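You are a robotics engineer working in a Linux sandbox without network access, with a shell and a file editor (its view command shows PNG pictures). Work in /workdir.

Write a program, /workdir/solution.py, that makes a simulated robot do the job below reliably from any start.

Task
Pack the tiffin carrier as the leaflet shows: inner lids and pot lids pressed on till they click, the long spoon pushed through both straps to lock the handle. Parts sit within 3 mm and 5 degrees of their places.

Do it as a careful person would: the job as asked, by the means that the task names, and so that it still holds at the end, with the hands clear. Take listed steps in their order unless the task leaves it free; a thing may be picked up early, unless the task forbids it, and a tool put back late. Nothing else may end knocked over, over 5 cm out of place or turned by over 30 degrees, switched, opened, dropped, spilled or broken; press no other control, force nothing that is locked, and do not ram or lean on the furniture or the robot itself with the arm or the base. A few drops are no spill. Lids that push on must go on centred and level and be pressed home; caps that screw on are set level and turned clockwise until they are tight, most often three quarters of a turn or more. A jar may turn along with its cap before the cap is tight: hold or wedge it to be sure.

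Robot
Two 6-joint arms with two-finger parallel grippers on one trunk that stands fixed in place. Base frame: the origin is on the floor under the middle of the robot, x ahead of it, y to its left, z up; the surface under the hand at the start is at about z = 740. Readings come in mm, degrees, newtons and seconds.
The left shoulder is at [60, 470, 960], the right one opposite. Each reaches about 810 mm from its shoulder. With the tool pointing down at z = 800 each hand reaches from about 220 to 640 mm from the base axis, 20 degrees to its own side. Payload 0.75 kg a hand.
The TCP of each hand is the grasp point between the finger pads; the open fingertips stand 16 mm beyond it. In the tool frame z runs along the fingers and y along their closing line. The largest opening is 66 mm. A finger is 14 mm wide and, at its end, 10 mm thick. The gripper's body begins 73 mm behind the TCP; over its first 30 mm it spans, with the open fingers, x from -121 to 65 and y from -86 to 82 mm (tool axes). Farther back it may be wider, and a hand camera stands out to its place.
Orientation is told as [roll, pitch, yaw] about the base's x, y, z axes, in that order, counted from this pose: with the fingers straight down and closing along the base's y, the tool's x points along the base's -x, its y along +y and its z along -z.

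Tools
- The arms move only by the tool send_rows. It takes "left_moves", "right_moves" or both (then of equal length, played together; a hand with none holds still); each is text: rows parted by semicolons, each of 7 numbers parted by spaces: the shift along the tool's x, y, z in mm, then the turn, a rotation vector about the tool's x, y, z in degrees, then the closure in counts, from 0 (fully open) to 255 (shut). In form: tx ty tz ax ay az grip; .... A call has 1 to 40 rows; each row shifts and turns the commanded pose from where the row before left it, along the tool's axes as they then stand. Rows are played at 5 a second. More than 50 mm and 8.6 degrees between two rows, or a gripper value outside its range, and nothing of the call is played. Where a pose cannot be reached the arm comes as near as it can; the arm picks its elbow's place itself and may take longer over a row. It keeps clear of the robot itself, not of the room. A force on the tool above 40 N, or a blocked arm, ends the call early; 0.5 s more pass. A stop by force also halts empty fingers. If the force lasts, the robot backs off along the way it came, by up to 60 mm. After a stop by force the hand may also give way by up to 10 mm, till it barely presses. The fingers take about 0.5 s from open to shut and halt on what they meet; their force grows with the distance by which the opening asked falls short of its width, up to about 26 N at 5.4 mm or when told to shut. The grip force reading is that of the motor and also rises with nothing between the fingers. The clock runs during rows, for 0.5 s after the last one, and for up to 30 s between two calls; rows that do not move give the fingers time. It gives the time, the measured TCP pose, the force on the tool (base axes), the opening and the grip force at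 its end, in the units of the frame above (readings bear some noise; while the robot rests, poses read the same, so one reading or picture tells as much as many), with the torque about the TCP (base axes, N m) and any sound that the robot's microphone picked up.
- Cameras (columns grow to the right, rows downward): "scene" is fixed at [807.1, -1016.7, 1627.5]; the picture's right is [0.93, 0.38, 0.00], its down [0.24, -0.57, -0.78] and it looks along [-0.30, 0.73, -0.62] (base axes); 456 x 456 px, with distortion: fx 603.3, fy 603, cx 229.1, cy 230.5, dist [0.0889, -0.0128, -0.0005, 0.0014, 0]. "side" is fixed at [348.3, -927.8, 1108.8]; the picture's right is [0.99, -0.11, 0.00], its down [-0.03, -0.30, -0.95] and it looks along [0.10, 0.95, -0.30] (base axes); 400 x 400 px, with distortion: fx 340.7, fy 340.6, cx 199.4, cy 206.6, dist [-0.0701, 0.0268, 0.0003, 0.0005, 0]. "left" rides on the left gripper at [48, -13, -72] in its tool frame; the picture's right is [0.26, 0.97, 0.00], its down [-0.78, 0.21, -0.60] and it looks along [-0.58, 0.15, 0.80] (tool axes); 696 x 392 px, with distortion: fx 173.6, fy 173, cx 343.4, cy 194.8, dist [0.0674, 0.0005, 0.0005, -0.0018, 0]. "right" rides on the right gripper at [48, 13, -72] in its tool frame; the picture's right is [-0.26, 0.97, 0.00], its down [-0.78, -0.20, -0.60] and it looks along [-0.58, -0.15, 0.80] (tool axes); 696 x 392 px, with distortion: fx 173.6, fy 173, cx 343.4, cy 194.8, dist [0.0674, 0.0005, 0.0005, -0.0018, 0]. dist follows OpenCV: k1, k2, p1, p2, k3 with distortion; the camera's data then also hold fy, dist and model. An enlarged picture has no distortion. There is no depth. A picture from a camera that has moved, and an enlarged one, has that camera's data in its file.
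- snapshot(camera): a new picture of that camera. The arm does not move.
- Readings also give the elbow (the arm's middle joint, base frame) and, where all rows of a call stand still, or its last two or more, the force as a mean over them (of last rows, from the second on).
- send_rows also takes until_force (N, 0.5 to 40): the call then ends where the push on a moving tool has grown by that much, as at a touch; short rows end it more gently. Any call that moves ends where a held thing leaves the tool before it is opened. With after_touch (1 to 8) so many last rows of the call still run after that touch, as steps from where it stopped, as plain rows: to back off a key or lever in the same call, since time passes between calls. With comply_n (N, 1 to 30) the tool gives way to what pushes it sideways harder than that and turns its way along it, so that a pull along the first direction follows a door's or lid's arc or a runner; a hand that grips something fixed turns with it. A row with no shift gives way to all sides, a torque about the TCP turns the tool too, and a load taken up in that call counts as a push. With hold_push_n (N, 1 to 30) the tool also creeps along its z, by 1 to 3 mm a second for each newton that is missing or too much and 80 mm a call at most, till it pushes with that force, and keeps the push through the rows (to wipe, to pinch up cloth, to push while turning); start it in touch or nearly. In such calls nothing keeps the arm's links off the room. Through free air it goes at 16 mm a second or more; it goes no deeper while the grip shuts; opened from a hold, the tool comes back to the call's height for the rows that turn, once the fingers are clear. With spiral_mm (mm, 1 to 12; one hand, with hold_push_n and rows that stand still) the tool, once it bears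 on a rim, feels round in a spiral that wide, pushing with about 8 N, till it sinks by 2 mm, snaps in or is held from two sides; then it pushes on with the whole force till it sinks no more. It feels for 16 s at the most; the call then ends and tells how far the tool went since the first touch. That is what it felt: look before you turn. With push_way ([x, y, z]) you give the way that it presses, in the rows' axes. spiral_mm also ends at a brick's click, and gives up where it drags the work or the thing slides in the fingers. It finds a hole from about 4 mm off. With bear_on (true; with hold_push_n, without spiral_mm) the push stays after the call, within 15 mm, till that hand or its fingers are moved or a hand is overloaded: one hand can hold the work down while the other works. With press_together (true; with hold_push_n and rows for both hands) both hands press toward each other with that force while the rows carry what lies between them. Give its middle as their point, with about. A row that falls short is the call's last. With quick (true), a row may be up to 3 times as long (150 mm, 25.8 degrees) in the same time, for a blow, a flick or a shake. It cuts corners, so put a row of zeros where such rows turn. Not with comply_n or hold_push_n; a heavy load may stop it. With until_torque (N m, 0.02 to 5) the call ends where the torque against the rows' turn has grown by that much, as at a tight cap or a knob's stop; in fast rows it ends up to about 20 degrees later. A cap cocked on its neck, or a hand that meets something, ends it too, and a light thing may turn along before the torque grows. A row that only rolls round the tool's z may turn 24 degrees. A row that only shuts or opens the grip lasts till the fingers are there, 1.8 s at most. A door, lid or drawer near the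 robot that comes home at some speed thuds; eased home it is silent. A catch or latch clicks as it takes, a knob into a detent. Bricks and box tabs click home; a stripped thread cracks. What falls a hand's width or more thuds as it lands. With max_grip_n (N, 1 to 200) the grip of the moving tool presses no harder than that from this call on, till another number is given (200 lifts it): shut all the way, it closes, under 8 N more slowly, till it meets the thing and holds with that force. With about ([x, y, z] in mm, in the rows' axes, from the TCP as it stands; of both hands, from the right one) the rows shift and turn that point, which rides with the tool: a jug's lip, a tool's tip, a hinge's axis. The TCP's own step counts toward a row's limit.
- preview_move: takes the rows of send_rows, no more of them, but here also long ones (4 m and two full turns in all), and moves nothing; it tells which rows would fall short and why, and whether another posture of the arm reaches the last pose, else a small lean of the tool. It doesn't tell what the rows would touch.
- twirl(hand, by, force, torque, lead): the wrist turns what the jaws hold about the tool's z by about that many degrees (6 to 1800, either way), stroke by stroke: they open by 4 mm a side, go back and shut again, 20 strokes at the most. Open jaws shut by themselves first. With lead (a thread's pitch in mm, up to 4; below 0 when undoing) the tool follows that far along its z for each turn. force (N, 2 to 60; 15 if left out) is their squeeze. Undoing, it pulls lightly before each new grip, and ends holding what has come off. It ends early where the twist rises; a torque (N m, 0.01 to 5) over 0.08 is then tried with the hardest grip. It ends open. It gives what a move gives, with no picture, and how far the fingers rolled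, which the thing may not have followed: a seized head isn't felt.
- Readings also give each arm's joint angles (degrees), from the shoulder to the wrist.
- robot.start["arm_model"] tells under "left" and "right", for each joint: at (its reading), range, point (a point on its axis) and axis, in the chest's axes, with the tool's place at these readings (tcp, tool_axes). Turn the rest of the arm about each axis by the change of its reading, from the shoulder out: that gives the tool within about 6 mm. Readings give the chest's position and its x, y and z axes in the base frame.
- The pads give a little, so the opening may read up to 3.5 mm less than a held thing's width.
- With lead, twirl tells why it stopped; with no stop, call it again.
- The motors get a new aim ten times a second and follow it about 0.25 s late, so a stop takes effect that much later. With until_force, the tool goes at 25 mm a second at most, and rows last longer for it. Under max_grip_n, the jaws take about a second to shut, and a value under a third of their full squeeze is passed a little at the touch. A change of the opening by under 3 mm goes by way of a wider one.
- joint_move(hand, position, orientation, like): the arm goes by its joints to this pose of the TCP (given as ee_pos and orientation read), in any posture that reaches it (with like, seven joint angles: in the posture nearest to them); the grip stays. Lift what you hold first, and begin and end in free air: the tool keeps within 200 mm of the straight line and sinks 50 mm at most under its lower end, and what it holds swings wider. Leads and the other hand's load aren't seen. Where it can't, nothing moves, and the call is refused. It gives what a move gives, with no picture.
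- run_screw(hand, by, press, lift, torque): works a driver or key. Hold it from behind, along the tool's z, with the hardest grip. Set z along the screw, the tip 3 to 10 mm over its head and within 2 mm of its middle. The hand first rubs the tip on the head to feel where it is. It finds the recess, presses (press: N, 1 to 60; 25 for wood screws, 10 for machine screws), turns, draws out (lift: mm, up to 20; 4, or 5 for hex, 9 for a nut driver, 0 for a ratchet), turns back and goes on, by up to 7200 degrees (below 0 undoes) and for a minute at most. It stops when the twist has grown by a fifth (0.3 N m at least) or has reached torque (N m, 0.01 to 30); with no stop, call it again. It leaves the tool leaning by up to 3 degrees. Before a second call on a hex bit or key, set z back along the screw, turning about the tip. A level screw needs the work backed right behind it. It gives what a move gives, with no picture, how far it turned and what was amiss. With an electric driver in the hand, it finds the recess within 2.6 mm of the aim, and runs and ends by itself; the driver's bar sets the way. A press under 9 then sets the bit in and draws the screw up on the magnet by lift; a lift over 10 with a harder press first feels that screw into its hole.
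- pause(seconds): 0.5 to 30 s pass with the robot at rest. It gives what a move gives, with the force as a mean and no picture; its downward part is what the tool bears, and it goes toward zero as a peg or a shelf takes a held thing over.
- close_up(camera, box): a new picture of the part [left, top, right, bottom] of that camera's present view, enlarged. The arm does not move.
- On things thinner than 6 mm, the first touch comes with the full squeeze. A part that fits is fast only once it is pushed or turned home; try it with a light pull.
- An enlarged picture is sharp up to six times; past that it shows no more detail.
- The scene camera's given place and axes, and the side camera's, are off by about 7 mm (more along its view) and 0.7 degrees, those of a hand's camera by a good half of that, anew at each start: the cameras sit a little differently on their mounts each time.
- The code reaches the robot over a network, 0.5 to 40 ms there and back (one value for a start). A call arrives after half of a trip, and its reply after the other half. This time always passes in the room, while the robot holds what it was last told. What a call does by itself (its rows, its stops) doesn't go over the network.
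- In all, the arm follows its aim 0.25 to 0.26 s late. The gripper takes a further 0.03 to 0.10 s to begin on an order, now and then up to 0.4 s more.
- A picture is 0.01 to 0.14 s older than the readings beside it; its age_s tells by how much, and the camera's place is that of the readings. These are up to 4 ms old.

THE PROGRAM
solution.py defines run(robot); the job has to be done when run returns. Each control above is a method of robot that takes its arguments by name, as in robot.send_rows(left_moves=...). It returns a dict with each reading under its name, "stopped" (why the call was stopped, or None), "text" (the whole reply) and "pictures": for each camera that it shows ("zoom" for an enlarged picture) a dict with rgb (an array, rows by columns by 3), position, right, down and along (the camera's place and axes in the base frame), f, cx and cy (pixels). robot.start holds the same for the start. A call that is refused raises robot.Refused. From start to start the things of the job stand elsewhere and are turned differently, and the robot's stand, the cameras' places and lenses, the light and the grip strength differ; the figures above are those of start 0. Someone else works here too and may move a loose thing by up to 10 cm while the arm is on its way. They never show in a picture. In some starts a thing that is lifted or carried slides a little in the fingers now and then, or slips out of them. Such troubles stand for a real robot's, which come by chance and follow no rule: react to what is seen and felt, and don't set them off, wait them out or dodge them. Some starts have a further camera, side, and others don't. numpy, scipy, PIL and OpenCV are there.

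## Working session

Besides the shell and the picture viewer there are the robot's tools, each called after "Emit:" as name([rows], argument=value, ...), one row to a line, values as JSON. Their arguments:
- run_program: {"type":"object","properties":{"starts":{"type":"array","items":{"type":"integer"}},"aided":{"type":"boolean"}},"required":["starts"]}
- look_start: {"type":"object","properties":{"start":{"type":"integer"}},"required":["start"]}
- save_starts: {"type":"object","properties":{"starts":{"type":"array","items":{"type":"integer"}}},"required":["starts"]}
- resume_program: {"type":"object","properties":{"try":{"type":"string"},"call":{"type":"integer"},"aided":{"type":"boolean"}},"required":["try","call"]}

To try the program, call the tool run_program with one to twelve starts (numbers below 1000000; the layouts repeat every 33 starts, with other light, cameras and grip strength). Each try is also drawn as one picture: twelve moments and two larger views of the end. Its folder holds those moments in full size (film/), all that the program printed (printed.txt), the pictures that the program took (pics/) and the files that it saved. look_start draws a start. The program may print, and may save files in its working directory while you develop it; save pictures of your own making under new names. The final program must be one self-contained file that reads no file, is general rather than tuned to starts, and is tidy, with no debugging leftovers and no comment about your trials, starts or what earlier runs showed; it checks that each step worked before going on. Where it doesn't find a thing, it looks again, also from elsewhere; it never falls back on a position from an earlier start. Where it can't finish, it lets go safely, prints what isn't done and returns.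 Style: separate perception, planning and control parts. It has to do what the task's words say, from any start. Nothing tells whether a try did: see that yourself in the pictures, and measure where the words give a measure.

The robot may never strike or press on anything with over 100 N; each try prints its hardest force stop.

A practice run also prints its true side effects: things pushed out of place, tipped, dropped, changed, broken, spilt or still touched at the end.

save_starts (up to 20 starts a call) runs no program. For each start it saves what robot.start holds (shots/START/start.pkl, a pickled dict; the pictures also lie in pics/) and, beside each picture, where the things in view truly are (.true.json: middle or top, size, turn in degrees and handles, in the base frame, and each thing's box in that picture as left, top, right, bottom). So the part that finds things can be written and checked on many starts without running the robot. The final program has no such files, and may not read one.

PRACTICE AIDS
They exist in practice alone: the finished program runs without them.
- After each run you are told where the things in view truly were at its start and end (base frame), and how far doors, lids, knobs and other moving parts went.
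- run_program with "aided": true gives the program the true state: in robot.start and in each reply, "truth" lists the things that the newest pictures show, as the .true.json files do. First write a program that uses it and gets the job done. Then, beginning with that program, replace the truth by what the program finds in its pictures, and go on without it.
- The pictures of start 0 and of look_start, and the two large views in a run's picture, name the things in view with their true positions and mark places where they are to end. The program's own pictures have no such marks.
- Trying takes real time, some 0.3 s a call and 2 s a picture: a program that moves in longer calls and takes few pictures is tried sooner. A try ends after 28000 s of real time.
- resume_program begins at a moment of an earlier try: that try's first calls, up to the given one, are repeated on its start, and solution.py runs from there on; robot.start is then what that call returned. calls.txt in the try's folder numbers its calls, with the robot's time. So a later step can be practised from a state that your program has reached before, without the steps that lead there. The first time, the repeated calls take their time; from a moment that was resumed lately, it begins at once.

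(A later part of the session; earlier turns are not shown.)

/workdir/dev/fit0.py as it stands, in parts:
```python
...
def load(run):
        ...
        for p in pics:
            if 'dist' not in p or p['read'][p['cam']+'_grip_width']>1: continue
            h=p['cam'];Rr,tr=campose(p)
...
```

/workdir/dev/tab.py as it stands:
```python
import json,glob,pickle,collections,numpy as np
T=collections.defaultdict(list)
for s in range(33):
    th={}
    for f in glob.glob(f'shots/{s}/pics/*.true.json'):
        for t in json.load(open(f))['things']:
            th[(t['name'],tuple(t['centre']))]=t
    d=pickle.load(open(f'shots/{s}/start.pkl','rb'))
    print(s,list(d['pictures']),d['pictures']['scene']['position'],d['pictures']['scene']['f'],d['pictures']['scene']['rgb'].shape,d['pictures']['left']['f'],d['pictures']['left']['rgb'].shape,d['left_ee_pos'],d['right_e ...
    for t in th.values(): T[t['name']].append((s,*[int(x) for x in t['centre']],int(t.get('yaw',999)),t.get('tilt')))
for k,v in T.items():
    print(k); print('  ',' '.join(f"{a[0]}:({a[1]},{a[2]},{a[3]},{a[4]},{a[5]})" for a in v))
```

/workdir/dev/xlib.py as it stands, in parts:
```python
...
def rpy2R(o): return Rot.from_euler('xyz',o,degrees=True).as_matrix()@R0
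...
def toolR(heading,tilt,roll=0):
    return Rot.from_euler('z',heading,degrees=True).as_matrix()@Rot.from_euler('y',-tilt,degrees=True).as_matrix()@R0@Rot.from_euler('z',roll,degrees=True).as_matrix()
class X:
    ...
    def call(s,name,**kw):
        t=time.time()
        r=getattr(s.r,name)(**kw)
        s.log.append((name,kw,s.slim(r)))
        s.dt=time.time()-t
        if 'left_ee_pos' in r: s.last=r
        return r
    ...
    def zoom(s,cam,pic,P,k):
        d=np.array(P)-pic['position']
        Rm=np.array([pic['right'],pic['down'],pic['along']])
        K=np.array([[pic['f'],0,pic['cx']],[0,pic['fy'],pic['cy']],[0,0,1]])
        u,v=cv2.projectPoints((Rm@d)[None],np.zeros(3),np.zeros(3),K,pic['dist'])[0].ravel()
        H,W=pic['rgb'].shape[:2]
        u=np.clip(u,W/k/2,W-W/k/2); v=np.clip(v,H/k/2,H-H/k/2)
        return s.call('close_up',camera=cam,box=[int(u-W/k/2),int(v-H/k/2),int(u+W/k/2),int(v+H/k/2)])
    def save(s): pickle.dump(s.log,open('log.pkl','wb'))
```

```bash
cd /workdir; sed -i "s/if 'dist' not in p or p\['read'\]\[p\['cam'\]+'_grip_width'\]>1: continue/if 'dist' not in p or p['read'][p['cam']+'_grip_width']>1 or p['read'][p['cam']+'_ee_pos'][2]>1085: continue/" dev/fit0.py; python3 dev/fit0.py runs/006_start0 runs/006_start6 runs/006_start17 | tail -n +14 | sed 's/.png//; s/dtcp.*tool/t/'
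```

```text
054_left q0.67 437 w [-3.   0.9  2.4] wtool [ 3.1 -0.2 -2.5] t [ 6.4 -3.9 -4.6] [ 36 -11 114   0  77  15]
056_left q0.72 239 w [-2.9 -0.3  3.1] wtool [ 2.8 -1.  -3.1] t [ 5.8 -0.9 -3.3] [ 17  16 101   0  64   2]
059_left q0.61 254 w [-3.4  0.1  3. ] wtool [ 1.9 -1.3 -3.9] t [ 4.3  1.6 -6.7] [24 29 85  0 46 -1]
061_left q0.73 199 w [-3.7  1.5  2.7] wtool [ 1.2  2.7 -3.8] t [ 8.7  2.7 -4. ] [ 46  22  98 -36  52  86]
064_left q0.70 265 w [-2.1 -0.1  4.1] wtool [-1.9 -2.1 -3.6] t [ 3.9  3.3 -9.5] [ 18  14 108  37  49 -84]
066_left q0.41 394 w [-3.6  1.3  3.4] wtool [ 3.6 -1.3 -3.5] t [ 5.2 -3.7  1.6] [ 43  16 105   0  59   3]
068_left q0.52 182 w [-4.2  1.1  3.3] wtool [ 4.   1.8 -3.3] t [ 7.7  0.  -2.2] [ 43  16 104   0  60  52]
071_left q0.88 112 w [-2.2  0.2  3.5] wtool [ 0.3 -2.2 -3.5] t [ 1.1 -3.8 -5. ] [ 43  16 105   0  59 -46]
073_left q0.71 387 w [-2.8  3.1  2.5] wtool [ 0.2  3.1 -3.8] t [ 9.7  4.1 -3.8] [ 71  26  96 -55  55 103]
076_left q0.67 440 w [-2.8  2.9  2.4] wtool [ 1.1  1.2 -4.5] t [ 7.4  0.9 -7. ] [ 65  13 105 -49  34  70]
078_left q0.79 425 w [-3.1  2.   2. ] wtool [ 2.4 -0.8 -3.3] t [ 6.1 -2.1 -8.2] [58 12 81 -5 62 14]
080_left q0.72 406 w [-3.4  1.6  2.1] wtool [ 1.8 -1.2 -3.7] t [ 4.9 -0.7 -8.9] [50  8 88 -4 50  6]
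083_left q0.73 442 w [-2.9  0.8  2.5] wtool [ 3.  -0.3 -2.5] t [ 6.2 -3.8 -4.5] [ 35 -11 114   1  76  14]
004_right q0.63 409 w [1.2 0.8 4.1] wtool [-1.4  0.4 -4. ] t [-1.1  2.4 -6.7] [ 36 -12 114   0  77  16]
007_right q0.61 282 w [2.  0.4 3.9] wtool [-1.9 -0.1 -3.9] t [-0.5  0.  -3.4] [ 17  16 101   0  64   2]
009_right q0.64 327 w [-0.  -0.2  3.5] wtool [-1.1 -0.2 -3.3] t [ 0.9 -1.2 -5.4] [24 28 87  0 46 -2]
011_right q0.67 215 w [-1.6  1.3  3.1] wtool [ 0.1  0.7 -3.6] t [-0.3 -2.3 -3.5] [ 46  22  98 -36  52  86]
014_right q0.59 250 w [ 1.2 -1.7  3.2] wtool [-0.3 -1.5 -3.5] t [ 0.7  0.3 -7.9] [ 18  15 107  37  49 -84]
016_right q0.77 350 w [1.2 1.  3.7] wtool [-1.6  0.  -3.7] t [ 0.9 -1.3 -5.6] [ 43  16 105   0  59   3]
018_right q0.58 209 w [1.2 0.4 3.9] wtool [-1.1  0.6 -3.9] t [-0.3 -1.  -4.8] [ 43  16 105   0  60  52]
021_right q0.78 118 w [0.9 1.2 3.5] wtool [-1.2 -0.9 -3.5] t [ 1.   1.8 -4.8] [ 43  16 105   0  60 -46]
023_right q0.59 444 w [-2.8  0.8  2.7] wtool [ 0.1  0.8 -3.9] t [ 0.4 -3.3 -3.2] [ 69  46  61 -48  64  87]
026_right q0.65 410 w [-2.1 -0.9  2.6] wtool [-0.2  0.3 -3.5] t [ 2.4 -3.4 -4. ] [ 64  31  77 -39  40  57]
028_right q0.81 405 w [-0.4 -0.6  4.2] wtool [-1.2 -0.1 -4.1] t [ 2.3 -0.1 -6.3] [58 38 39 -6 78 13]
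030_right q0.74 407 w [-0.7 -0.9  3.9] wtool [-1.2 -0.2 -3.9] t [ 1.8 -1.6 -5.9] [52 30 55 -4 61  8]
033_right q0.65 423 w [1.1 0.8 4. ] wtool [-1.4  0.4 -4. ] t [-1.6  2.8 -6.9] [ 35 -12 114   1  76  15]
036_left q0.60 436 w [ 4.3 -0.6 -1.5] wtool [-4.2  0.9  1.6] t [-3.4  9.8 -1.3] [ 35 -12 114   0  77  15]
038_left q0.64 210 w [ 4.5 -0.4 -2.3] wtool [-4.5  0.8  2.2] t [ 2.7  2.  -2.6] [ 17  16 101   0  64   2]
041_left q0.58 230 w [ 4.3 -0.3 -1.9] wtool [-3.1  1.5  3.2] t [ 0.4 -2.5 -1.2] [24 29 85  0 46 -1]
043_left q0.74 227 w [ 3.7 -1.5 -1.5] wtool [-1.8 -2.6  2.8] t [-5.5 -4.4 -4.5] [ 46  22  98 -35  52  86]
046_left q0.64 213 w [ 3.4  0.1 -3.3] wtool [1.3 3.3 3.1] t [ 4.1 -6.   2.7] [ 18  14 107  36  49 -84]
048_left q0.56 365 w [ 4.  -1.2 -2.5] wtool [-3.8  1.7  2.5] t [ 0.5  6.7 -1.4] [ 43  16 105   0  59   3]
050_left q0.64 213 w [ 4.  -1.2 -2.5] wtool [-3.7 -1.9  2.5] t [-3.7  4.5 -1.2] [ 43  16 105   0  60  53]
053_left q0.71 133 w [ 3.7 -1.9 -2.7] wtool [-1.9  3.7  2.7] t [5.5 3.  1.2] [ 43  16 105   0  60 -47]
055_left q0.59 397 w [ 2.8 -3.1 -2. ] wtool [-0.5 -3.1  3.4] t [-4.3 -3.9 -2.8] [ 62  22 103 -58  47 101]
058_left q0.55 422 w [ 3.3 -2.4 -2. ] wtool [-1.5 -0.5  4.2] t [-0.3 -0.8  0.1] [ 55  10 109 -44  26  59]
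060_left q0.71 444 w [ 4.  -2.1 -0.9] wtool [-3.5  1.4  2.7] t [3.3 1.7 1.3] [48 10 84 -2 60  4]
062_left q0.74 424 w [ 4.1 -1.2 -1.3] wtool [-2.4  2.   3.2] t [3.6 0.6 1.7] [39  8 88  4 50 -8]
065_left q0.54 442 w [ 4.3 -0.7 -1.6] wtool [-4.2  0.8  1.6] t [-2.6  9.3 -1.4] [ 35 -12 114   0  77  14]
004_right q0.45 435 w [-0.4 -1.4 -2. ] wtool [ 0.9 -1.2  2. ] t [-6.7 -3.5  4.4] [ 35 -12 114   0  77  15]
007_right q0.53 233 w [-0.5 -0.5 -1.9] wtool [ 0.6 -0.3  1.9] t [-6.9 -4.1  3.7] [ 17  16 101   0  64   2]
009_right q0.79 185 w [ 0.4 -1.2 -1.5] wtool [ 0.6 -1.2  1.3] t [-5.5 -2.3  2.3] [24 29 85  1 46 -2]
011_right q0.77 178 w [ 1.2 -1.7 -0.7] wtool [-1.2 -1.2  1.5] t [-4.1 -0.2  0.7] [ 46  22  98 -36  53  86]
014_right q0.43 294 w [-0.9  0.6 -1.4] wtool [0.4 1.  1.4] t [-5.  -2.2  4.3] [ 18  14 108  37  49 -84]
016_right q0.30 424 w [ 2.3 -1.  -2. ] wtool [-1.1 -2.3  2. ] t [-4.2 -6.6 -3. ] [ 42  15 105   0  59   2]
018_right q0.44 207 w [-0.  -1.6 -1.7] wtool [-0.2 -1.5  1.7] t [-4.9 -2.8  2.8] [ 43  16 105   0  59  53]
021_right q0.76 122 w [-0.7 -0.8 -1.6] wtool [0.8 0.7 1.6] t [-8.4 -4.5  2.5] [ 43  16 105   0  59 -47]
023_right q0.57 423 w [ 2.3 -1.1 -0.6] wtool [-1.2 -1.1  2. ] t [-5.8  2.2 -1.3] [ 74  43  67 -48  66  92]
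026_right q0.66 397 w [ 2.2 -0.3 -0.4] wtool [-0.9 -1.4  1.5] t [-5.5  2.4  0.1] [ 70  28  83 -44  42  66]
028_right q0.78 469 w [ 1.3 -0.7 -2. ] wtool [ 0.4 -1.4  2. ] t [-6.2 -0.8  1.6] [63 29 55 -8 72 19]
030_right q0.76 378 w [ 1.5 -0.5 -1.5] wtool [ 0.3 -1.4  1.6] t [-5.4 -1.4  1.6] [56 23 67 -7 57 13]
033_right q0.46 447 w [-0.3 -1.4 -2. ] wtool [ 0.9 -1.3  2. ] t [-6.6 -3.4  4.5] [ 35 -12 114   1  76  14]
036_left q0.53 443 w [ 1.1  0.6 -0.5] wtool [-0.8  0.9  0.5] t [-1.1 10.3  4.9] [ 35 -12 114   0  77  15]
038_left q0.55 208 w [ 0.9  0.2 -0.5] wtool [-0.8  0.4  0.5] t [0.9 6.9 3.5] [ 17  16 101   0  64   2]
041_left q0.67 224 w [ 0.5  0.8 -0.7] wtool [0.1 0.9 0.7] t [-1.7  8.7  6.2] [24 29 85  0 46  0]
043_left q0.76 198 w [ 1.5 -0.1  0.3] wtool [-1.4 -0.6  0.5] t [-4.8  9.9  5.1] [ 46  22  98 -36  52  86]
046_left q0.67 223 w [-0.1  0.7 -1.3] wtool [1.3 0.  0.7] t [-1.9  5.3  4.4] [ 18  14 107  36  49 -84]
048_left q0.34 389 w [ 0.2  0.6 -0.3] wtool [0.2 0.6 0.3] t [ 0.3 10.9  1.6] [ 43  16 105   0  59   2]
050_left q0.56 202 w [ 0.9  1.2 -0.4] wtool [-1.1  1.   0.5] t [-4.6 11.1  3.6] [ 43  16 105   0  59  53]
053_left q0.74 140 w [ 0.7  0.6 -0.4] wtool [0.6 0.7 0.4] t [1.6 7.2 5. ] [ 43  16 105   0  60 -47]
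055_left q0.59 400 w [ 1.4 -1.3  0.6] wtool [-1.4 -1.3  0.6] t [-5.5 11.4  7.6] [ 69  19 108 -58  50 106]
058_left q0.56 414 w [ 1.3 -0.9  0.4] wtool [-1.4 -0.2  0.8] t [-2.4 13.9  7.9] [ 62   6 116 -52  29  73]
060_left q0.74 429 w [ 1.3 -0.1 -0.3] wtool [-0.8  0.8  0.7] t [1.9 9.2 6.3] [54  4 92 -4 59 10]
062_left q0.77 406 w [ 1.1  0.4 -0.5] wtool [-0.1  1.1  0.7] t [ 0.9 10.3  6.7] [44  1 96  1 49 -1]
065_left q0.48 443 w [ 1.1  0.5 -0.4] wtool [-0.8  0.9  0.5] t [-0.7 10.1  4.8] [ 35 -11 114   0  76  15]
```

```bash
cd /workdir; cat > dev/kin0.py <<'E'
import sys; sys.path.insert(0,'/workdir/dev')
from fit0 import *
L1=np.hypot(300,60); OFF=np.arctan2(60,300); L2=300.; L3=200.
def Rx(a): c,s=np.cos(a),np.sin(a); return np.array([[1,0,0],[0,c,-s],[0,s,c]])
def Ry(a): c,s=np.cos(a),np.sin(a); return np.array([[c,0,s],[0,1,0],[-s,0,c]])
def Rz(a): c,s=np.cos(a),np.sin(a); return np.array([[c,-s,0],[s,c,0],[0,0,1]])
SH={'left':np.array([60,470,960.]),'right':np.array([60,-470,960.])}
def fk(h,q):
    A=Rz(q[0]); e=SH[h]+A@Ry(q[1]+OFF)@[0,0,L1]; B=A@Ry(q[1]+q[2]); w=e+B@[0,0,L2]
    R=B@Rz(q[3])@Ry(q[4])@Rz(q[5]); return w+R@[0,0,L3],R
def ik(h,p,R):
    w=p-R[:,2]*L3-SH[h]; q0=np.arctan2(w[1],w[0]); r=np.hypot(w[0],w[1]); d=np.linalg.norm(w)
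    a=np.arccos(np.clip((L1*L1+d*d-L2*L2)/(2*L1*d),-1,1)); b=np.arccos(np.clip((d*d-L1*L1-L2*L2)/(2*L1*L2),-1,1))
    q1=np.arctan2(r,w[2])-a-OFF; q2=b+OFF
    M=(Rz(q0)@Ry(q1+q2)).T@R
    return np.array([q0,q1,q2,np.arctan2(M[1,2],M[0,2]),np.arccos(M[2,2]),np.arctan2(M[2,1],-M[2,0])])
if __name__=='__main__':
    D=pickle.load(open('dev/calib.pkl','rb'))
    for d in D[:26:3]:
        h=d[1]; r=d[8]; q=ik(h,np.array(r[h+'_ee_pos']),rpy2R(r[h+'_orientation']))
        print(h,np.degrees(q).round(2),np.delete(r[h+'_joint angles'],2), (rpy2R(r[h+'_orientation']).T@(d[7]-r[h+'_ee_pos'])).round(2))
    for run in sorted(set(d[0] for d in D)):
        for h in('left','right'):
            S=[d for d in D if d[0]==run and d[1]==h and d[2]>.5]
            def res(x,pri=True):
                o=[]
                for d in S:
                    r=d[8]; p=np.array(r[h+'_ee_pos']);R=rpy2R(r[h+'_orientation']); q=ik(h,p,R)
                    Rc=R.T@d[6]; tc=R.T@(d[7]-p)
                    p2,R2=fk(h,q+np.radians(x[:6]))
                    Rm=R2@Rot.from_rotvec(x[6:9],degrees=True).as_matrix()@Rc; tm=p2+R2@(tc+x[9:12])+x[12:15]
                    o.append(np.r_[Rot.from_matrix(d[4]@Rm.T).as_rotvec(degrees=True)*4,d[5]-tm])
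                if not pri: return np.array(o)/[4,4,4,1,1,1]
                return np.r_[np.ravel(o),x/np.array([3]*6+[.4]*3+[3]*3+[PB]*3)]
            for PB in (.01,10):
                x=least_squares(res,np.zeros(15)).x
                print(run[-7:],h,x[:6].round(1),x[6:9].round(1),x[9:12].round(1),x[12:].round(1),'rms',np.sqrt((res(x,False)**2).mean(0)).round(2))
E
python3 dev/kin0.py
```

```text
right [ 3.5760e+01 -1.1980e+01  1.1373e+02 -7.0000e-02  7.7640e+01  1.5470e+01] [ 35.7 -11.9 113.7   0.   77.6  15.4] [ 48.35  12.64 -72.39]
right [ 45.85  21.8   98.19 -35.33  52.79  85.29] [ 45.8  21.9  98.1 -35.2  52.8  85.2] [ 48.14  13.14 -72.02]
right [ 43.07  15.73 104.58  -0.39  59.81  53.37] [ 43.   15.8 104.5  -0.3  59.8  53.2] [ 48.29  12.71 -72.64]
right [ 67.74  19.21  96.2  -47.62  36.78  69.82] [ 67.7  19.3  96.1 -47.7  36.7  69.8] [ 47.99  12.82 -71.95]
right [ 35.04 -11.55 113.46   0.7   76.77  14.68] [ 35.  -11.4 113.3   0.8  76.8  14.6] [ 47.93  12.91 -72.22]
left [-23.72  29.24  85.1   -0.46  46.06   1.24] [23.7 29.3 85.   0.5 46.1 -1.3] [ 48.86 -13.34 -71.22]
left [-42.63  15.81 104.75   0.48  59.27  -3.18] [ 42.6  16.  104.6  -0.4  59.4   3.1] [ 48.18 -13.19 -70.96]
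left [ -71.36   26.17   96.24   55.08   54.97 -103.43] [ 71.3  26.3  96.2 -55.1  54.9 103.4] [ 49.32 -13.42 -71.66]
left [-49.74   7.82  87.92   3.71  50.32  -6.3 ] [49.7  7.9 87.8 -3.7 50.3  6.3] [ 49.09 -13.47 -71.32]
_start0 left [ 0.8 -1.1  1.2 -2.9 -1.7 -1.1] [-0.   0.4 -0. ] [ 4.7  0.5 -3.5] [-0.  0. -0.] rms [0.39 0.16 0.23 1.23 1.75 1.47]
_start0 left [ 1.  -0.4 -0.3 -2.9 -1.1 -0.9] [ 0.   0.7 -0. ] [ 2.2  0.1 -4.1] [-7.4  3.7 -3.8] rms [0.33 0.12 0.1  0.77 1.07 0.81]
_start0 right [ 0.1  0.3  0.1 -0.8  0.3 -3.2] [-0.4 -0.4 -0.1] [ 2.1  6.4 -3.2] [-0. -0.  0.] rms [0.22 0.15 0.09 0.79 0.91 0.93]
_start0 right [ 0.1  0.5 -0.1 -0.8  0.3 -3.2] [-0.4 -0.4 -0.1] [ 1.9  6.4 -2.7] [-1.  -0.6  0.7] rms [0.22 0.14 0.09 0.76 0.85 0.99]
start17 left [ 0.3  0.3 -0.5  0.3  1.4  0.8] [-0.  -0.3 -0.1] [-2.   6.5  5.2] [ 0. -0. -0.] rms [0.18 0.33 0.11 1.37 1.25 1.28]
start17 left [ 0.  -0.4  0.3  0.3  1.4  0.6] [-0.1 -0.3 -0.1] [-1.5  6.2  3.4] [ 5.  -1.3 -2.8] rms [0.17 0.32 0.1  1.35 0.68 0.89]
start17 right [ 0.6  0.   0.1 -1.3 -0.7  2.9] [-0.3 -0.2  0.1] [-4.8 -4.1  2.3] [-0.  0. -0.] rms [0.2  0.31 0.12 0.77 1.28 0.66]
start17 right [ 0.2 -0.  -0.3 -1.4 -0.4  2.4] [-0.5  0.   0.1] [-6.1 -3.6 -0.7] [-3.5  1.5 -5.8] rms [0.2  0.28 0.1  0.68 0.55 0.76]
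_start6 left [-1.   0.7 -0.5  3.9  1.3 -0.3] [-0.4  0.1 -0. ] [-1.  -0.5 -2.6] [ 0. -0. -0.] rms [0.11 0.31 0.19 1.64 1.83 1.51]
_start6 left [-1.4 -0.2  0.6  3.8  1.2 -0.6] [-0.6  0.  -0. ] [ 0.4 -1.  -3.4] [ 7.5 -1.4 -0.9] rms [0.15 0.32 0.19 1.54 0.82 1.28]
_start6 right [-0.6  0.2  0.1  1.2  0.1 -4.8] [-0.4 -0.4 -0.1] [-0.1  0.4 -6.9] [-0. -0. -0.] rms [0.19 0.14 0.12 1.15 1.02 0.91]
_start6 right [-0.5  0.4 -0.5  1.3  0.3 -4.7] [-0.3 -0.4 -0.1] [-1.   1.3 -6.3] [-1.3 -3.1 -0.4] rms [0.17 0.13 0.11 0.75 1.03 0.77]
```

```bash
cd /workdir
cat > dev/e4.py <<'E'
TH={'left':([1,-.4,-.3,-2.9,-1.1,-.9],[-7.4,3.7,-3.8]),'right':([.1,.5,-.1,-.8,.3,-3.2],[-1,-.6,.7])}
def run(robot):
    x=X(robot)
    def go(h,p,R):
        q=ik(h,np.array(p)-TH[h][1],R)-np.radians(TH[h][0]); p2,R2=fk(h,q)
        x.go(h,p2,R2,hold=1,step=30)
        return p2,R2
    def look(h,p,R,pts):
        p2,R2=go(h,p,R)
        pic=dict(x.call('snapshot',camera=h)['pictures'][h])
        D=R@R2.T
        for k in('right','down','along'): pic[k]=D@pic[k]
        pic['position']=D@(pic['position']-p2)+p
        for P,k in pts: x.zoom(h,pic,P,k)
    x.grip={'left':255,'right':255}
    go('left',[330,300,1050],toolR(-20,0))
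    go('right',[400,-350,1000],toolR(40,10))
    go('right',[450,-300,880],toolR(90,72))
    look('right',[450,-290,803],toolR(90,72),[([425,-255,760],6),([515,-255,762],5),([335,-280,777],2)])
    look('right',[475,-218,803],toolR(90,72),[([445,-140,777],6),([400,-140,777],3)])
    go('right',[450,-300,890],toolR(90,72))
    look('right',[400,-280,880],toolR(10,-10),[([335,-280,750],2)])
    look('right',[420,-200,880],toolR(50,-10),[([400,-140,780],2)])
    go('right',[350,-350,1000],toolR(30,0))
    go('left',[470,290,900],toolR(-80,72))
    look('left',[490,230,803],toolR(-80,72),[([400,180,758],3.5),([545,168,777],6)])
    look('left',[490,110,803],toolR(-90,72),[([570,20,764],4),([415,20,755],4)])
    go('left',[490,250,900],toolR(-90,72))
    go('left',[310,230,900],toolR(-90,72))
    look('left',[305,150,805],toolR(-90,72),[([312,60,765],6)])
    go('left',[310,200,900],toolR(-70,40))
    look('left',[310,70,880],toolR(-20,-15),[([312,30,768],1.6),([312,110,768],5),([312,-50,768],5)])
    go('left',[330,250,920],toolR(-20,0))
    look('left',[560,180,880],toolR(-30,0),[([585,168,790],2)])
    x.save()
E
(cat dev/xlib.py; sed -n '3,16p' dev/kin0.py; cat dev/e4.py) > solution.py; sed -n '16,17p' dev/kin0.py | cut -c1-80
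```

```text
    return np.array([q0,q1,q2,np.arctan2(M[1,2],M[0,2]),np.arccos(M[2,2]),np.arc
if __name__=='__main__':
```

Emit:
run_program(starts=[0], aided=true)

```text
start 0: the program ran to its end; ended at 40 s after 44 calls; force stops 0; side effects: none; picture: runs/007_start0/film.png
truly, at the start (base frame, mm): carrier frame middle [415.0, 20.0, 875.0], turned -90.0 degrees; rice tier middle [550.0, -140.0, 777.0], turned -90.0 degrees; dal tier middle [585.0, 168.0, 777.0], turned 100.0 degrees; rasam tier middle [633.0, 373.0, 777.0], turned 9.0 degrees; empty tier middle [400.0, -140.0, 777.0], turned -90.0 degrees; spice powder pot middle [515.0, -255.0, 762.0], turned -90.0 degrees; cashew pot middle [528.0, -404.0, 762.0], turned 162.0 degrees; carrier lid middle [570.0, 20.0, 764.0], turned -90.0 degrees; carrier handle middle [335.0, -280.0, 777.0], turned -90.0 degrees; long spoon middle [312.0, 28.0, 768.0], turned -90.0 degrees; inner lid middle [400.0, 180.0, 758.0], turned -90.0 degrees; inner lid middle [430.0, 393.0, 758.0], turned -3.0 degrees; pot lid middle [377.0, -415.0, 758.0], turned -106.0 degrees; pot lid middle [425.0, -255.0, 760.0], turned -90.0 degrees; spoon rest middle [312.0, 45.0, 760.0], turned -90.0 degrees; blue board middle [460.0, 20.0, 745.0], turned -90.0 degrees
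truly, at the end (base frame, mm): carrier frame middle [415.0, 63.0, 875.0], turned -94.0 degrees; rice tier middle [550.0, -140.0, 777.0], turned -90.0 degrees; dal tier middle [595.0, 137.0, 777.0], turned 108.0 degrees; rasam tier middle [633.0, 373.0, 777.0], turned 9.0 degrees; empty tier middle [400.0, -140.0, 777.0], turned -90.0 degrees; spice powder pot middle [515.0, -255.0, 762.0], turned -90.0 degrees; cashew pot middle [528.0, -404.0, 762.0], turned 162.0 degrees; carrier lid middle [570.0, 20.0, 764.0], turned -90.0 degrees; carrier handle middle [335.0, -280.0, 777.0], turned -90.0 degrees; long spoon middle [312.0, 28.0, 768.0], turned -90.0 degrees; inner lid middle [400.0, 180.0, 758.0], turned -90.0 degrees; inner lid middle [430.0, 393.0, 758.0], turned -3.0 degrees; pot lid middle [377.0, -415.0, 758.0], turned -106.0 degrees; pot lid middle [425.0, -255.0, 760.0], turned -90.0 degrees; blue board middle [460.0, 20.0, 745.0], turned -90.0 degrees; spoon rest middle [312.0, 45.0, 760.0], turned -90.0 degrees
go left [ 336.2  302.3 1050.3] err [ 1.6 -3.  -2.1] [-0.4  0.1  0.1] F [2.4, -1.7, 0.3] None dt 2.51 t 2.2 []
go right [ 400.7 -347.5 1002.3] err [ 1.  -1.3 -1.1] [-0.1  0.8  0. ] F [4.8, 1.6, 1.0] None dt 1.54 t 3.9 []
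go right [ 454.3 -299.9  883.2] err [-2.2  3.1  3.3] [ 0.1 -0.8  0. ] F [-2.9, 0.3, 2.2] None dt 2.37 t 6.6 []
go right [ 455.  -290.   805.8] err [2.8 0.8 1.1] [0.5 0.3 0.2] F [-2.8, -0.8, 2.4] None dt 2.18 t 7.9 []
go right [ 480.  -217.9  806.5] err [-1.2 -0.9 -0.9] [-0.2 -0.2  0.4] F [-3.4, -0.1, 1.7] None dt 1.35 t 9.3 []
go right [ 454.2 -299.8  893.2] err [ 0.4 -0.2 -7. ] [ 0.2  0.4 -0.8] F [4.5, -1.1, -2.4] None dt 1.96 t 11.1 []
go right [ 401.2 -277.1  882.3] err [-1.5 -1.6  6.7] [-0.3 -0.6  0.2] F [-3.9, -1.6, 0.6] None dt 3.68 t 14.6 []
go right [ 420.7 -197.2  882.6] err [ 0.2 -0.6 -1.2] [-0.   0.2 -0.4] F [-2.7, -2.8, 0.7] None dt 1.95 t 16.3 []
go right [ 350.4 -347.3 1001.6] err [ 5.5  2.7 -1.7] [-0.1 -0.   0.4] F [4.2, 2.0, 0.2] None dt 2.54 t 18.4 []
go left [462.4 278.9 896.5] err [-1.5 -0.9  3.8] [-0.2  0.1 -0.4] F [-3.4, 0.1, 0.6] None dt 3.82 t 21.6 []
go left [480.5 218.4 801. ] err [0.4 0.6 0.9] [-0.3 -0.1 -0. ] F [-2.3, 1.1, 2.4] None dt 1.91 t 23.1 []
go left [479.4 101.2 798.5] err [1.1 0.7 0.8] [ 0.1 -0.   0.3] F [-5.5, 1.7, 2.4] None dt 2.25 t 24.6 []
go left [482.3 240.8 895. ] err [ 1.3 -1.5 -9.9] [0.  0.7 0.3] F [3.5, -0.6, -2.5] None dt 1.93 t 26.6 []
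go left [300.9 223.1 900.1] err [-0.2  0.2  3.6] [ 0.2 -0.4 -0.5] F [1.4, -0.3, -2.7] None dt 3.37 t 28.7 []
go left [294.2 143.2 807.5] err [0.2 2.8 2.4] [ 0.1 -0.6 -0.1] F [-1.8, 1.2, 3.0] None dt 1.83 t 30.4 []
go left [306.2 195.4 896.8] err [-2.1  0.9 -7.9] [0.4 1.2 0.2] F [0.2, -0.6, -2.0] None dt 2.16 t 32.2 []
go left [315.   72.6 878.9] err [5.  1.7 8.2] [-0.3 -1.5 -0.1] F [-2.6, 4.8, -1.2] None dt 3.84 t 34.9 []
go left [335.  252.2 920.2] err [-2.7 -3.7 -2.9] [0.2 1.3 0.2] F [3.1, -3.0, 0.3] None dt 3.43 t 37.1 []
go left [562.8 178.9 878.5] err [-1.4 -2.3  5.3] [-0.6 -0.6 -0.1] F [-7.1, 3.7, -0.4] None dt 2.85 t 39.6 []
```

```bash
cd /workdir; python3 - <<'E'
import sys; sys.path.insert(0,'dev')
from fit0 import *
log,pics=load('runs/007_start0')
z=[p for p in pics if 'dist' not in p]
print([(i,os.path.basename(p['file'])[:3],p['f']) for i,p in enumerate(pics)])
ims=[np.ascontiguousarray(p['rgb'][::-1,::-1,::-1][:390]) for p in z]
for i,p in zip(ims,z): cv2.putText(i,os.path.basename(p['file'])[:3],(5,20),0,.7,(0,255,255),2)
ims+= [ims[0]*0]*3
cv2.imwrite('/tmp/m.png',np.vstack([np.hstack(ims[i:i+3]) for i in range(0,18,3)])[:,:])
E
```

```text
[(0, '006', 173.6), (1, '007', 1065.7), (2, '008', 875.9), (3, '009', 368.8), (4, '011', 173.6), (5, '012', 1046.7), (6, '013', 536.8), (7, '017', 173.6), (8, '018', 368.2), (9, '020', 173.6), (10, '021', 354.9), (11, '026', 173.6), (12, '027', 627.9), (13, '028', 1034.4), (14, '030', 173.6), (15, '031', 702.5), (16, '032', 716.3), (17, '037', 173.6), (18, '038', 1053.6), (19, '042', 173.6), (20, '043', 287.9), (21, '044', 880.3), (22, '045', 880.3), (23, '049', 173.6), (24, '050', 353.5)]
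```

View /tmp/m.png

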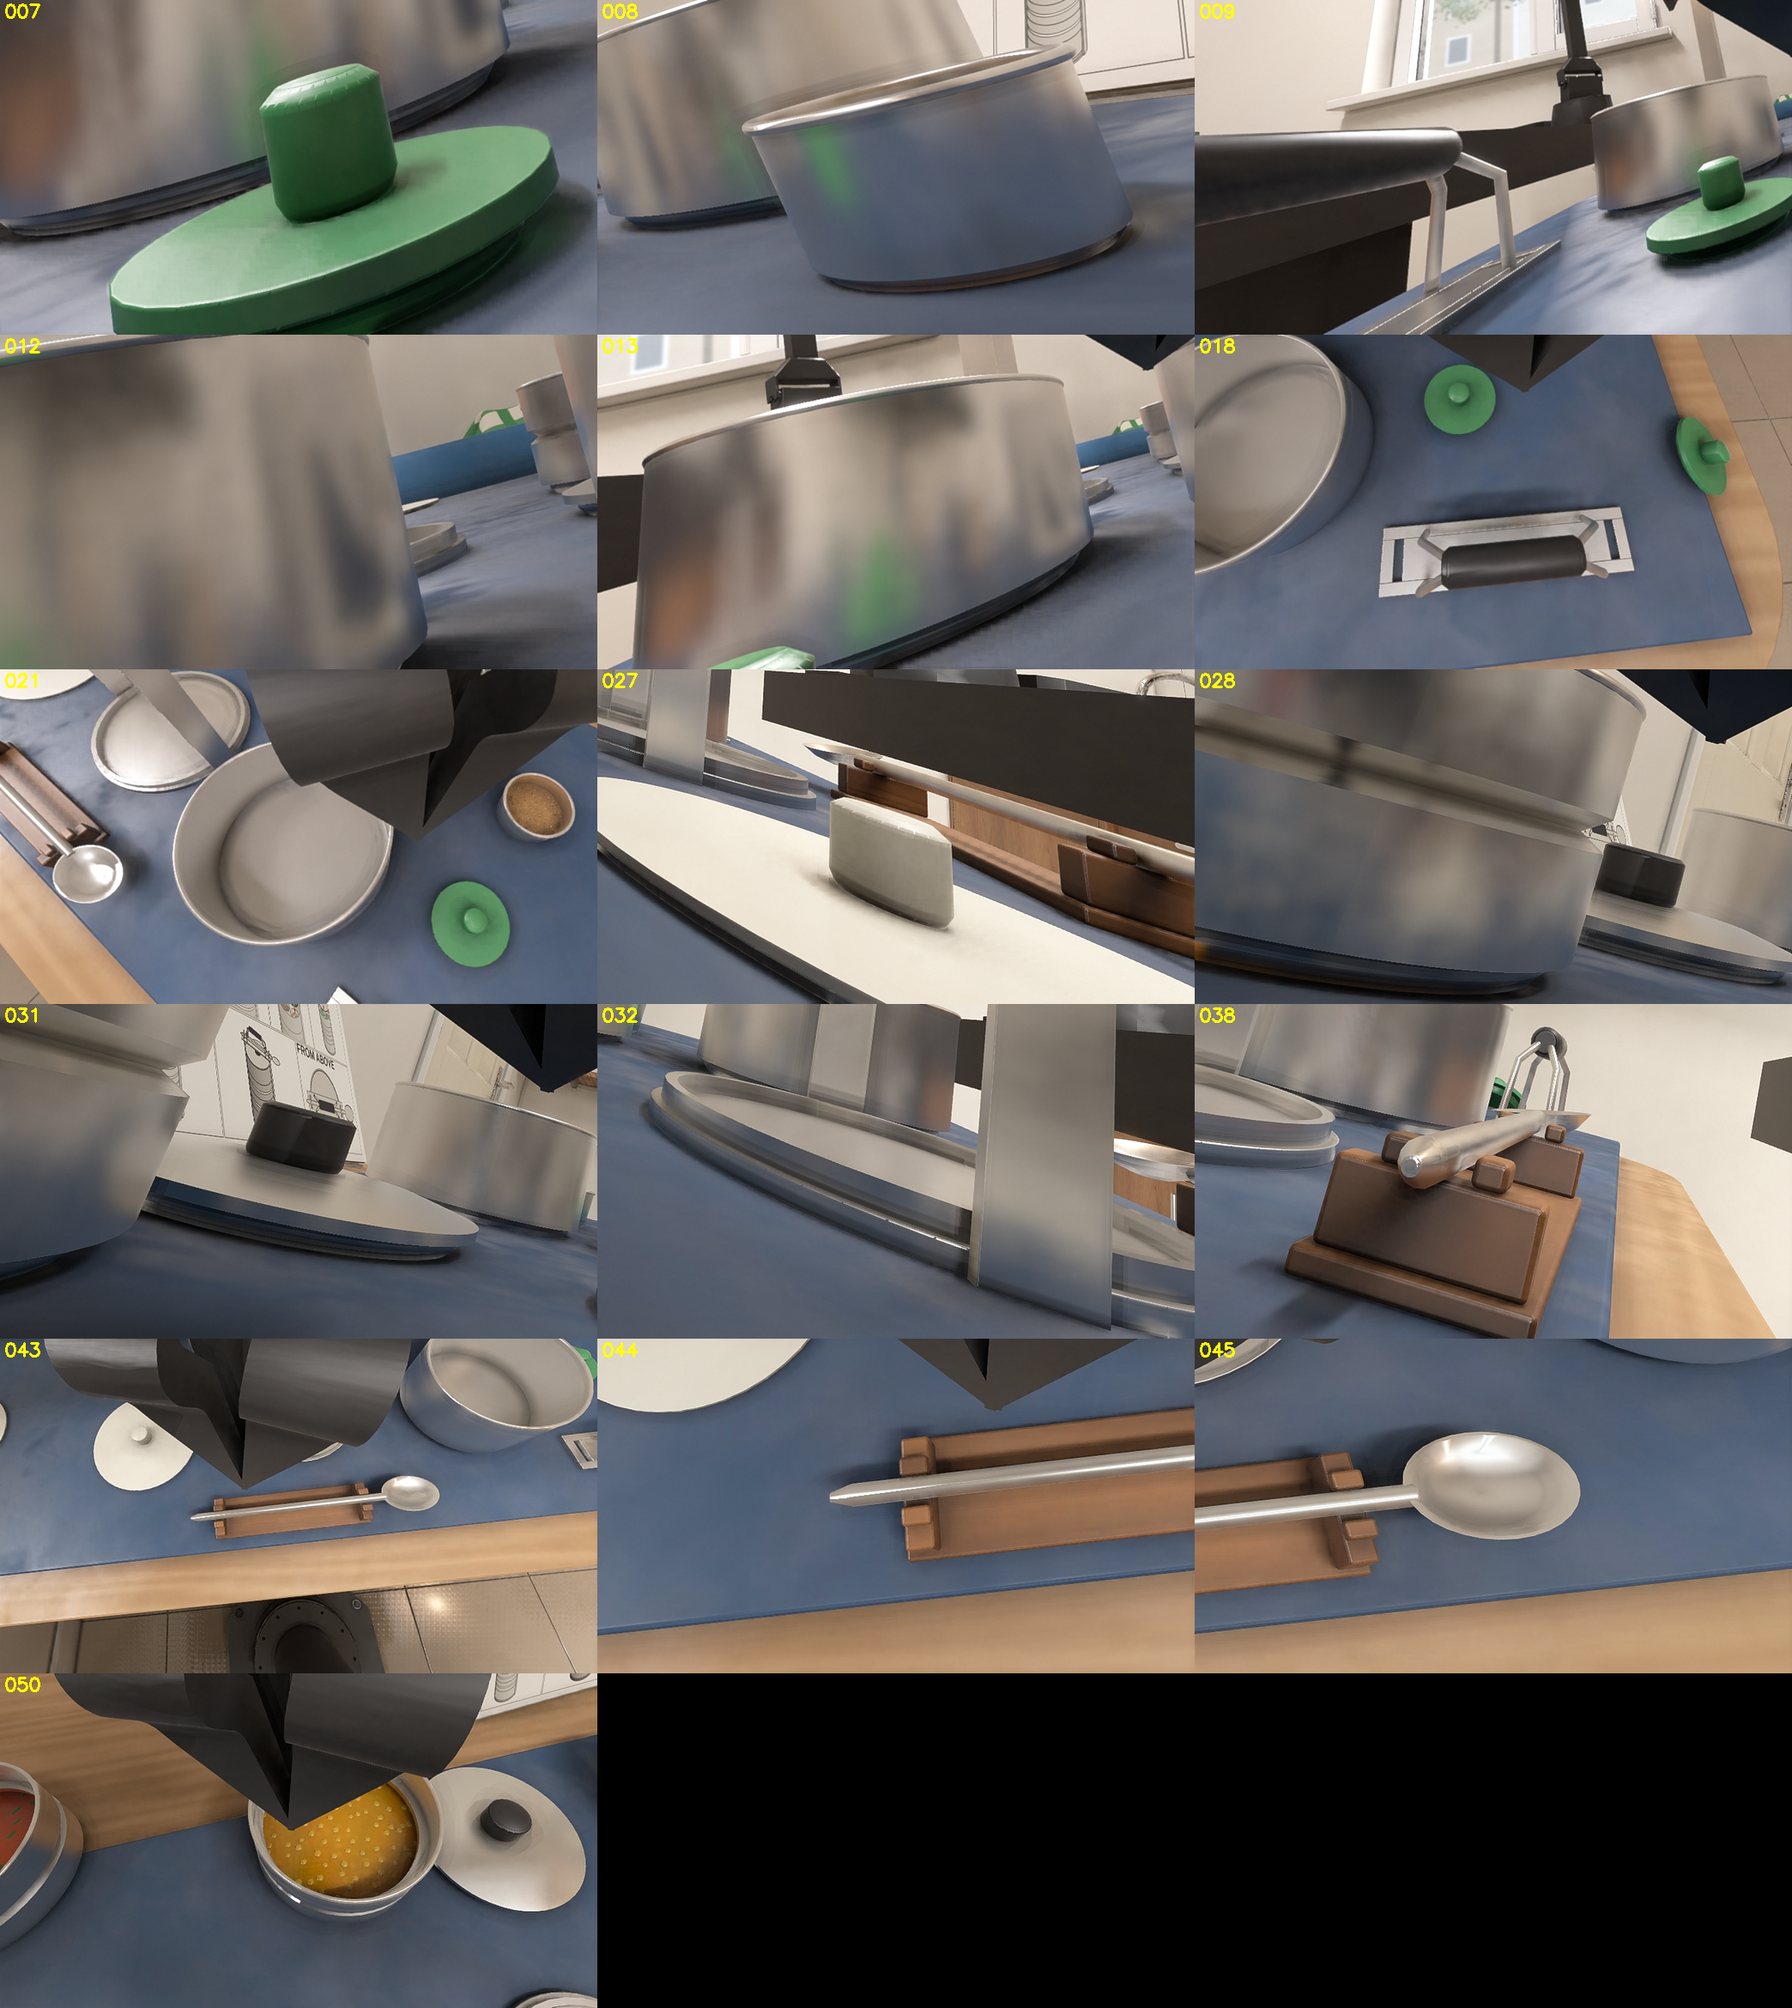

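```bash
cd /workdir; cat > dev/fric.py <<'E'
import sys; sys.path.insert(0,'/workdir/dev')
from kin0 import *
np.set_printoptions(suppress=True,linewidth=200)
def jac(h,q):
    p,R=fk(h,q); J=np.zeros((6,6))
    for i in range(6):
        d=np.zeros(6); d[i]=1e-5; p2,R2=fk(h,q+d); J[:3,i]=(p2-p)/1e-5/1000; J[3:,i]=Rot.from_matrix(R2@R.T).as_rotvec()/1e-5
    return J
def series(run,h):
    log=pickle.load(open(run+'/log.pkl','rb')); r=log[0][2]
    p=np.array(r[h+'_ee_pos']);R=rpy2R(r[h+'_orientation']); out=[]; qp=ik(h,p,R)
    for n,kw,r in log[1:]:
        if h+'_moves' not in kw or n!='send_rows': continue
        for row in kw[h+'_moves'].split(';'):
            v=np.array(row.split(),float); p=p+R@v[:3]; R=R@Rot.from_rotvec(v[3:6],degrees=True).as_matrix()
            if np.abs(v[:6]).max()>0: qn=ik(h,p,R); dq=qn-qp; qp=qn
        q=ik(h,np.array(r[h+'_ee_pos']),rpy2R(r[h+'_orientation']))
        tau=jac(h,q).T@np.r_[r[h+'_force'],r[h+'_ft_torque']]
        out.append((np.degrees(qp),np.degrees(q),np.degrees(dq),tau))
    return [np.array(a) for a in zip(*out)]
if __name__=='__main__':
  for run in ('runs/006_start0','runs/006_start6','runs/006_start17'):
    for h in('right','left'):
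        qc,q,dq,tau=series(run,h); e=qc-q
        print(run,h)
        if run.endswith('t0') and h=='right':
            for a,b,c in zip(e,dq,tau): print(a.round(2),b.round(1),c.round(2))
        print(' K',[np.polyfit(e[:,i],tau[:,i],1).round(2).tolist() for i in range(6)])
        print(' band',[(np.round((np.median(e[dq[:,i]>.5,i])-np.median(e[dq[:,i]<-.5,i]))/2,2).item()) for i in range(6)])
E
python3 dev/fric.py 2>/dev/null
```

```text
runs/006_start0 right
[ 0.31 -0.39  0.26 -0.06  0.25  0.01] [-1.  -6.5  3.6 -0.   2.6 -7.5] [ 0.18 -0.09 -1.25  0.14 -0.82  0.02]
[-0.17  0.49  0.35 -0.01 -0.12 -0.16] [-0.7  1.7  3.4 -0.  -5.1 -0.8] [ 0.26 -0.32 -0.59  0.19 -0.09 -0.01]
[-0.16  0.27 -0.14 -0.21 -0.55 -0.17] [-2.8  6.1 -4.5 -0.1 -1.5 -1.7] [-0.2   0.27  1.02 -0.11  0.65  0.  ]
[ 0.06  0.22 -0.57 -0.33 -0.05  0.22] [ 1.4  3.6 -4.2  0.1 -4.7 -1.2] [ 0.25 -0.09  1.19  0.05  0.87 -0.02]
[-0.08 -0.74 -0.25  0.06  0.25  0.19] [ 3.7  0.1 -0.4 -3.1  4.8 11.9] [ 0.31 -0.06 -0.94 -0.06 -0.69  0.02]
[-0.13  0.4  -0.35  0.03 -0.27 -0.21] [-1.7  1.5 -2.4  0.7  5.4 -8.1] [ 0.42  0.38  1.41 -0.2   0.65 -0.01]
[ 0.16  0.43 -0.73  0.    0.4   0.35] [ 2.9  1.7 -1.9 -2.1  4.3  9.6] [ 0.06  0.33  1.66  0.08  0.9  -0.01]
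[ 0.03  0.24 -0.2   0.4  -0.07 -0.07] [ 0.  -0.  -0.1  0.1  0.1  7.2] [ 0.05  0.2   0.83 -0.07  0.48 -0.06]
[-0.06  0.11  0.27  0.22 -0.13 -0.38] [-0.  -0.   0.   0.  -0.  -7.7] [ 0.14 -0.33 -0.3   0.07  0.02  0.03]
[ 0.1   0.13 -0.51  0.18  0.08  0.05] [ 1.8  3.8 -5.7 -1.8  5.3  7.6] [-1.02  0.16  1.32  0.24  0.93 -0.01]
[-0.28 -1.2   0.32  1.11 -0.56 -0.82] [ -1.8  -3.3   1.9   4.   -5.5 -10.3] [ 0.84  0.17 -1.31 -0.17 -0.84 -0.04]
[-0.6   0.36 -0.65  1.22  0.11 -0.9 ] [-1.7  2.  -8.7  5.9 10.1 -8.3] [0.05 0.22 1.29 0.08 0.91 0.01]
[-0.21 -0.95 -0.4   0.65  0.11 -0.54] [-3.9 -2.6  4.4  1.2 -6.6 -3.9] [ 0.2   0.23 -1.41  0.07 -1.03  0.05]
[-0.3  -0.24 -0.06  0.02  0.56 -0.28] [-4.  -2.7  4.   0.4  3.5 -0.7] [-0.03  0.21 -1.05 -0.05 -0.94 -0.  ]
[-0.69  0.24 -0.01  0.4  -0.51 -0.61] [  4.2  -2.6   2.9 -10.8   0.1  10.2] [-0.01 -0.2  -1.03 -0.32 -0.39  0.02]
[-0.68  0.25 -0.05  0.42 -0.5  -0.59] [  4.2  -2.6   2.9 -10.8   0.1  10.2] [ 0.26  0.02 -0.66 -0.09 -0.42  0.03]
[-0.7   0.24 -0.07  0.46 -0.54 -0.48] [  4.2  -2.6   2.9 -10.8   0.1  10.2] [ 0.02  0.34  0.13 -0.05 -0.12 -0.04]
[-0.78  0.27 -0.02  0.39 -0.78 -0.39] [  4.2  -2.6   2.9 -10.8   0.1  10.2] [-0.11 -0.22 -0.5  -0.2  -0.15  0.02]
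[-0.84  0.23 -0.04  0.6  -0.84 -0.98] [  4.2  -2.6   2.9 -10.8   0.1  10.2] [ 0.24  0.04 -0.67 -0.07 -0.35  0.04]
[-0.87  0.26 -0.06  0.5  -0.94 -0.83] [  4.2  -2.6   2.9 -10.8   0.1  10.2] [-0.07 -0.12 -0.17 -0.09 -0.07  0.01]
[-0.81  0.31 -0.14  0.62 -0.59 -0.63] [  4.2  -2.6   2.9 -10.8   0.1  10.2] [ 0.47 -0.08 -0.86 -0.18 -0.57 -0.03]
[-0.21  0.87 -0.93  0.45  0.59 -0.24] [-1.3  4.6 -3.9  3.1  6.1 -2.4] [0.09 0.12 1.16 0.01 0.6  0.01]
[ 0.08  0.53 -0.08 -0.11  0.31  0.05] [-5.5  2.4  1.  -0.1 -3.4 -0.6] [ 0.14 -0.17 -0.54  0.07 -0.18 -0.01]
[ 0.14  0.32  0.07 -0.28  0.09  0.33] [-0.  -0.   0.   0.  -0.   7.5] [-0.35 -0.35 -0.48 -0.29 -0.01 -0.02]
[ 0.09  0.09  0.22 -0.26 -0.15 -0.03] [ 0.1 -0.2  0.1 -0.2 -0.2  0.3] [-0.31 -0.05 -0.23 -0.15 -0.14  0.02]
 K [[-0.19, 0.03], [-0.06, 0.03], [-2.06, -0.39], [-0.02, -0.04], [0.19, -0.0], [-0.02, -0.0]]
 band [-0.25, 0.08, 0.26, 0.12, 0.17, -0.1]
runs/006_start0 left
 K [[-0.19, -0.04], [-0.21, 0.07], [-0.89, -0.17], [-0.05, 0.05], [0.04, -0.05], [-0.02, -0.0]]
 band [-0.15, 0.17, 0.21, -0.18, 0.3, -0.59]
runs/006_start6 right
 K [[0.19, -0.03], [0.13, 0.2], [-1.25, 0.23], [-0.01, -0.01], [-0.02, 0.08], [0.01, 0.01]]
 band [0.03, 0.4, 0.42, 0.05, 0.31, 0.11]
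runs/006_start6 left
 K [[-0.72, -0.06], [-0.27, 0.08], [-1.79, -0.27], [0.14, -0.02], [-0.17, 0.07], [0.01, 0.02]]
 band [0.1, 0.4, 0.28, 0.21, 0.2, 0.22]
runs/006_start17 right
 K [[-0.16, 0.08], [-0.0, 0.38], [-0.83, 0.32], [0.03, -0.0], [-0.39, 0.2], [0.05, -0.02]]
 band [0.2, 0.5, 0.25, 0.18, 0.21, 0.2]
runs/006_start17 left
 K [[-0.66, -0.09], [-0.13, 0.17], [-1.82, -0.08], [-0.01, -0.01], [-0.35, 0.12], [0.0, -0.0]]
 band [0.16, 0.45, 0.26, 0.1, 0.32, 0.18]
```

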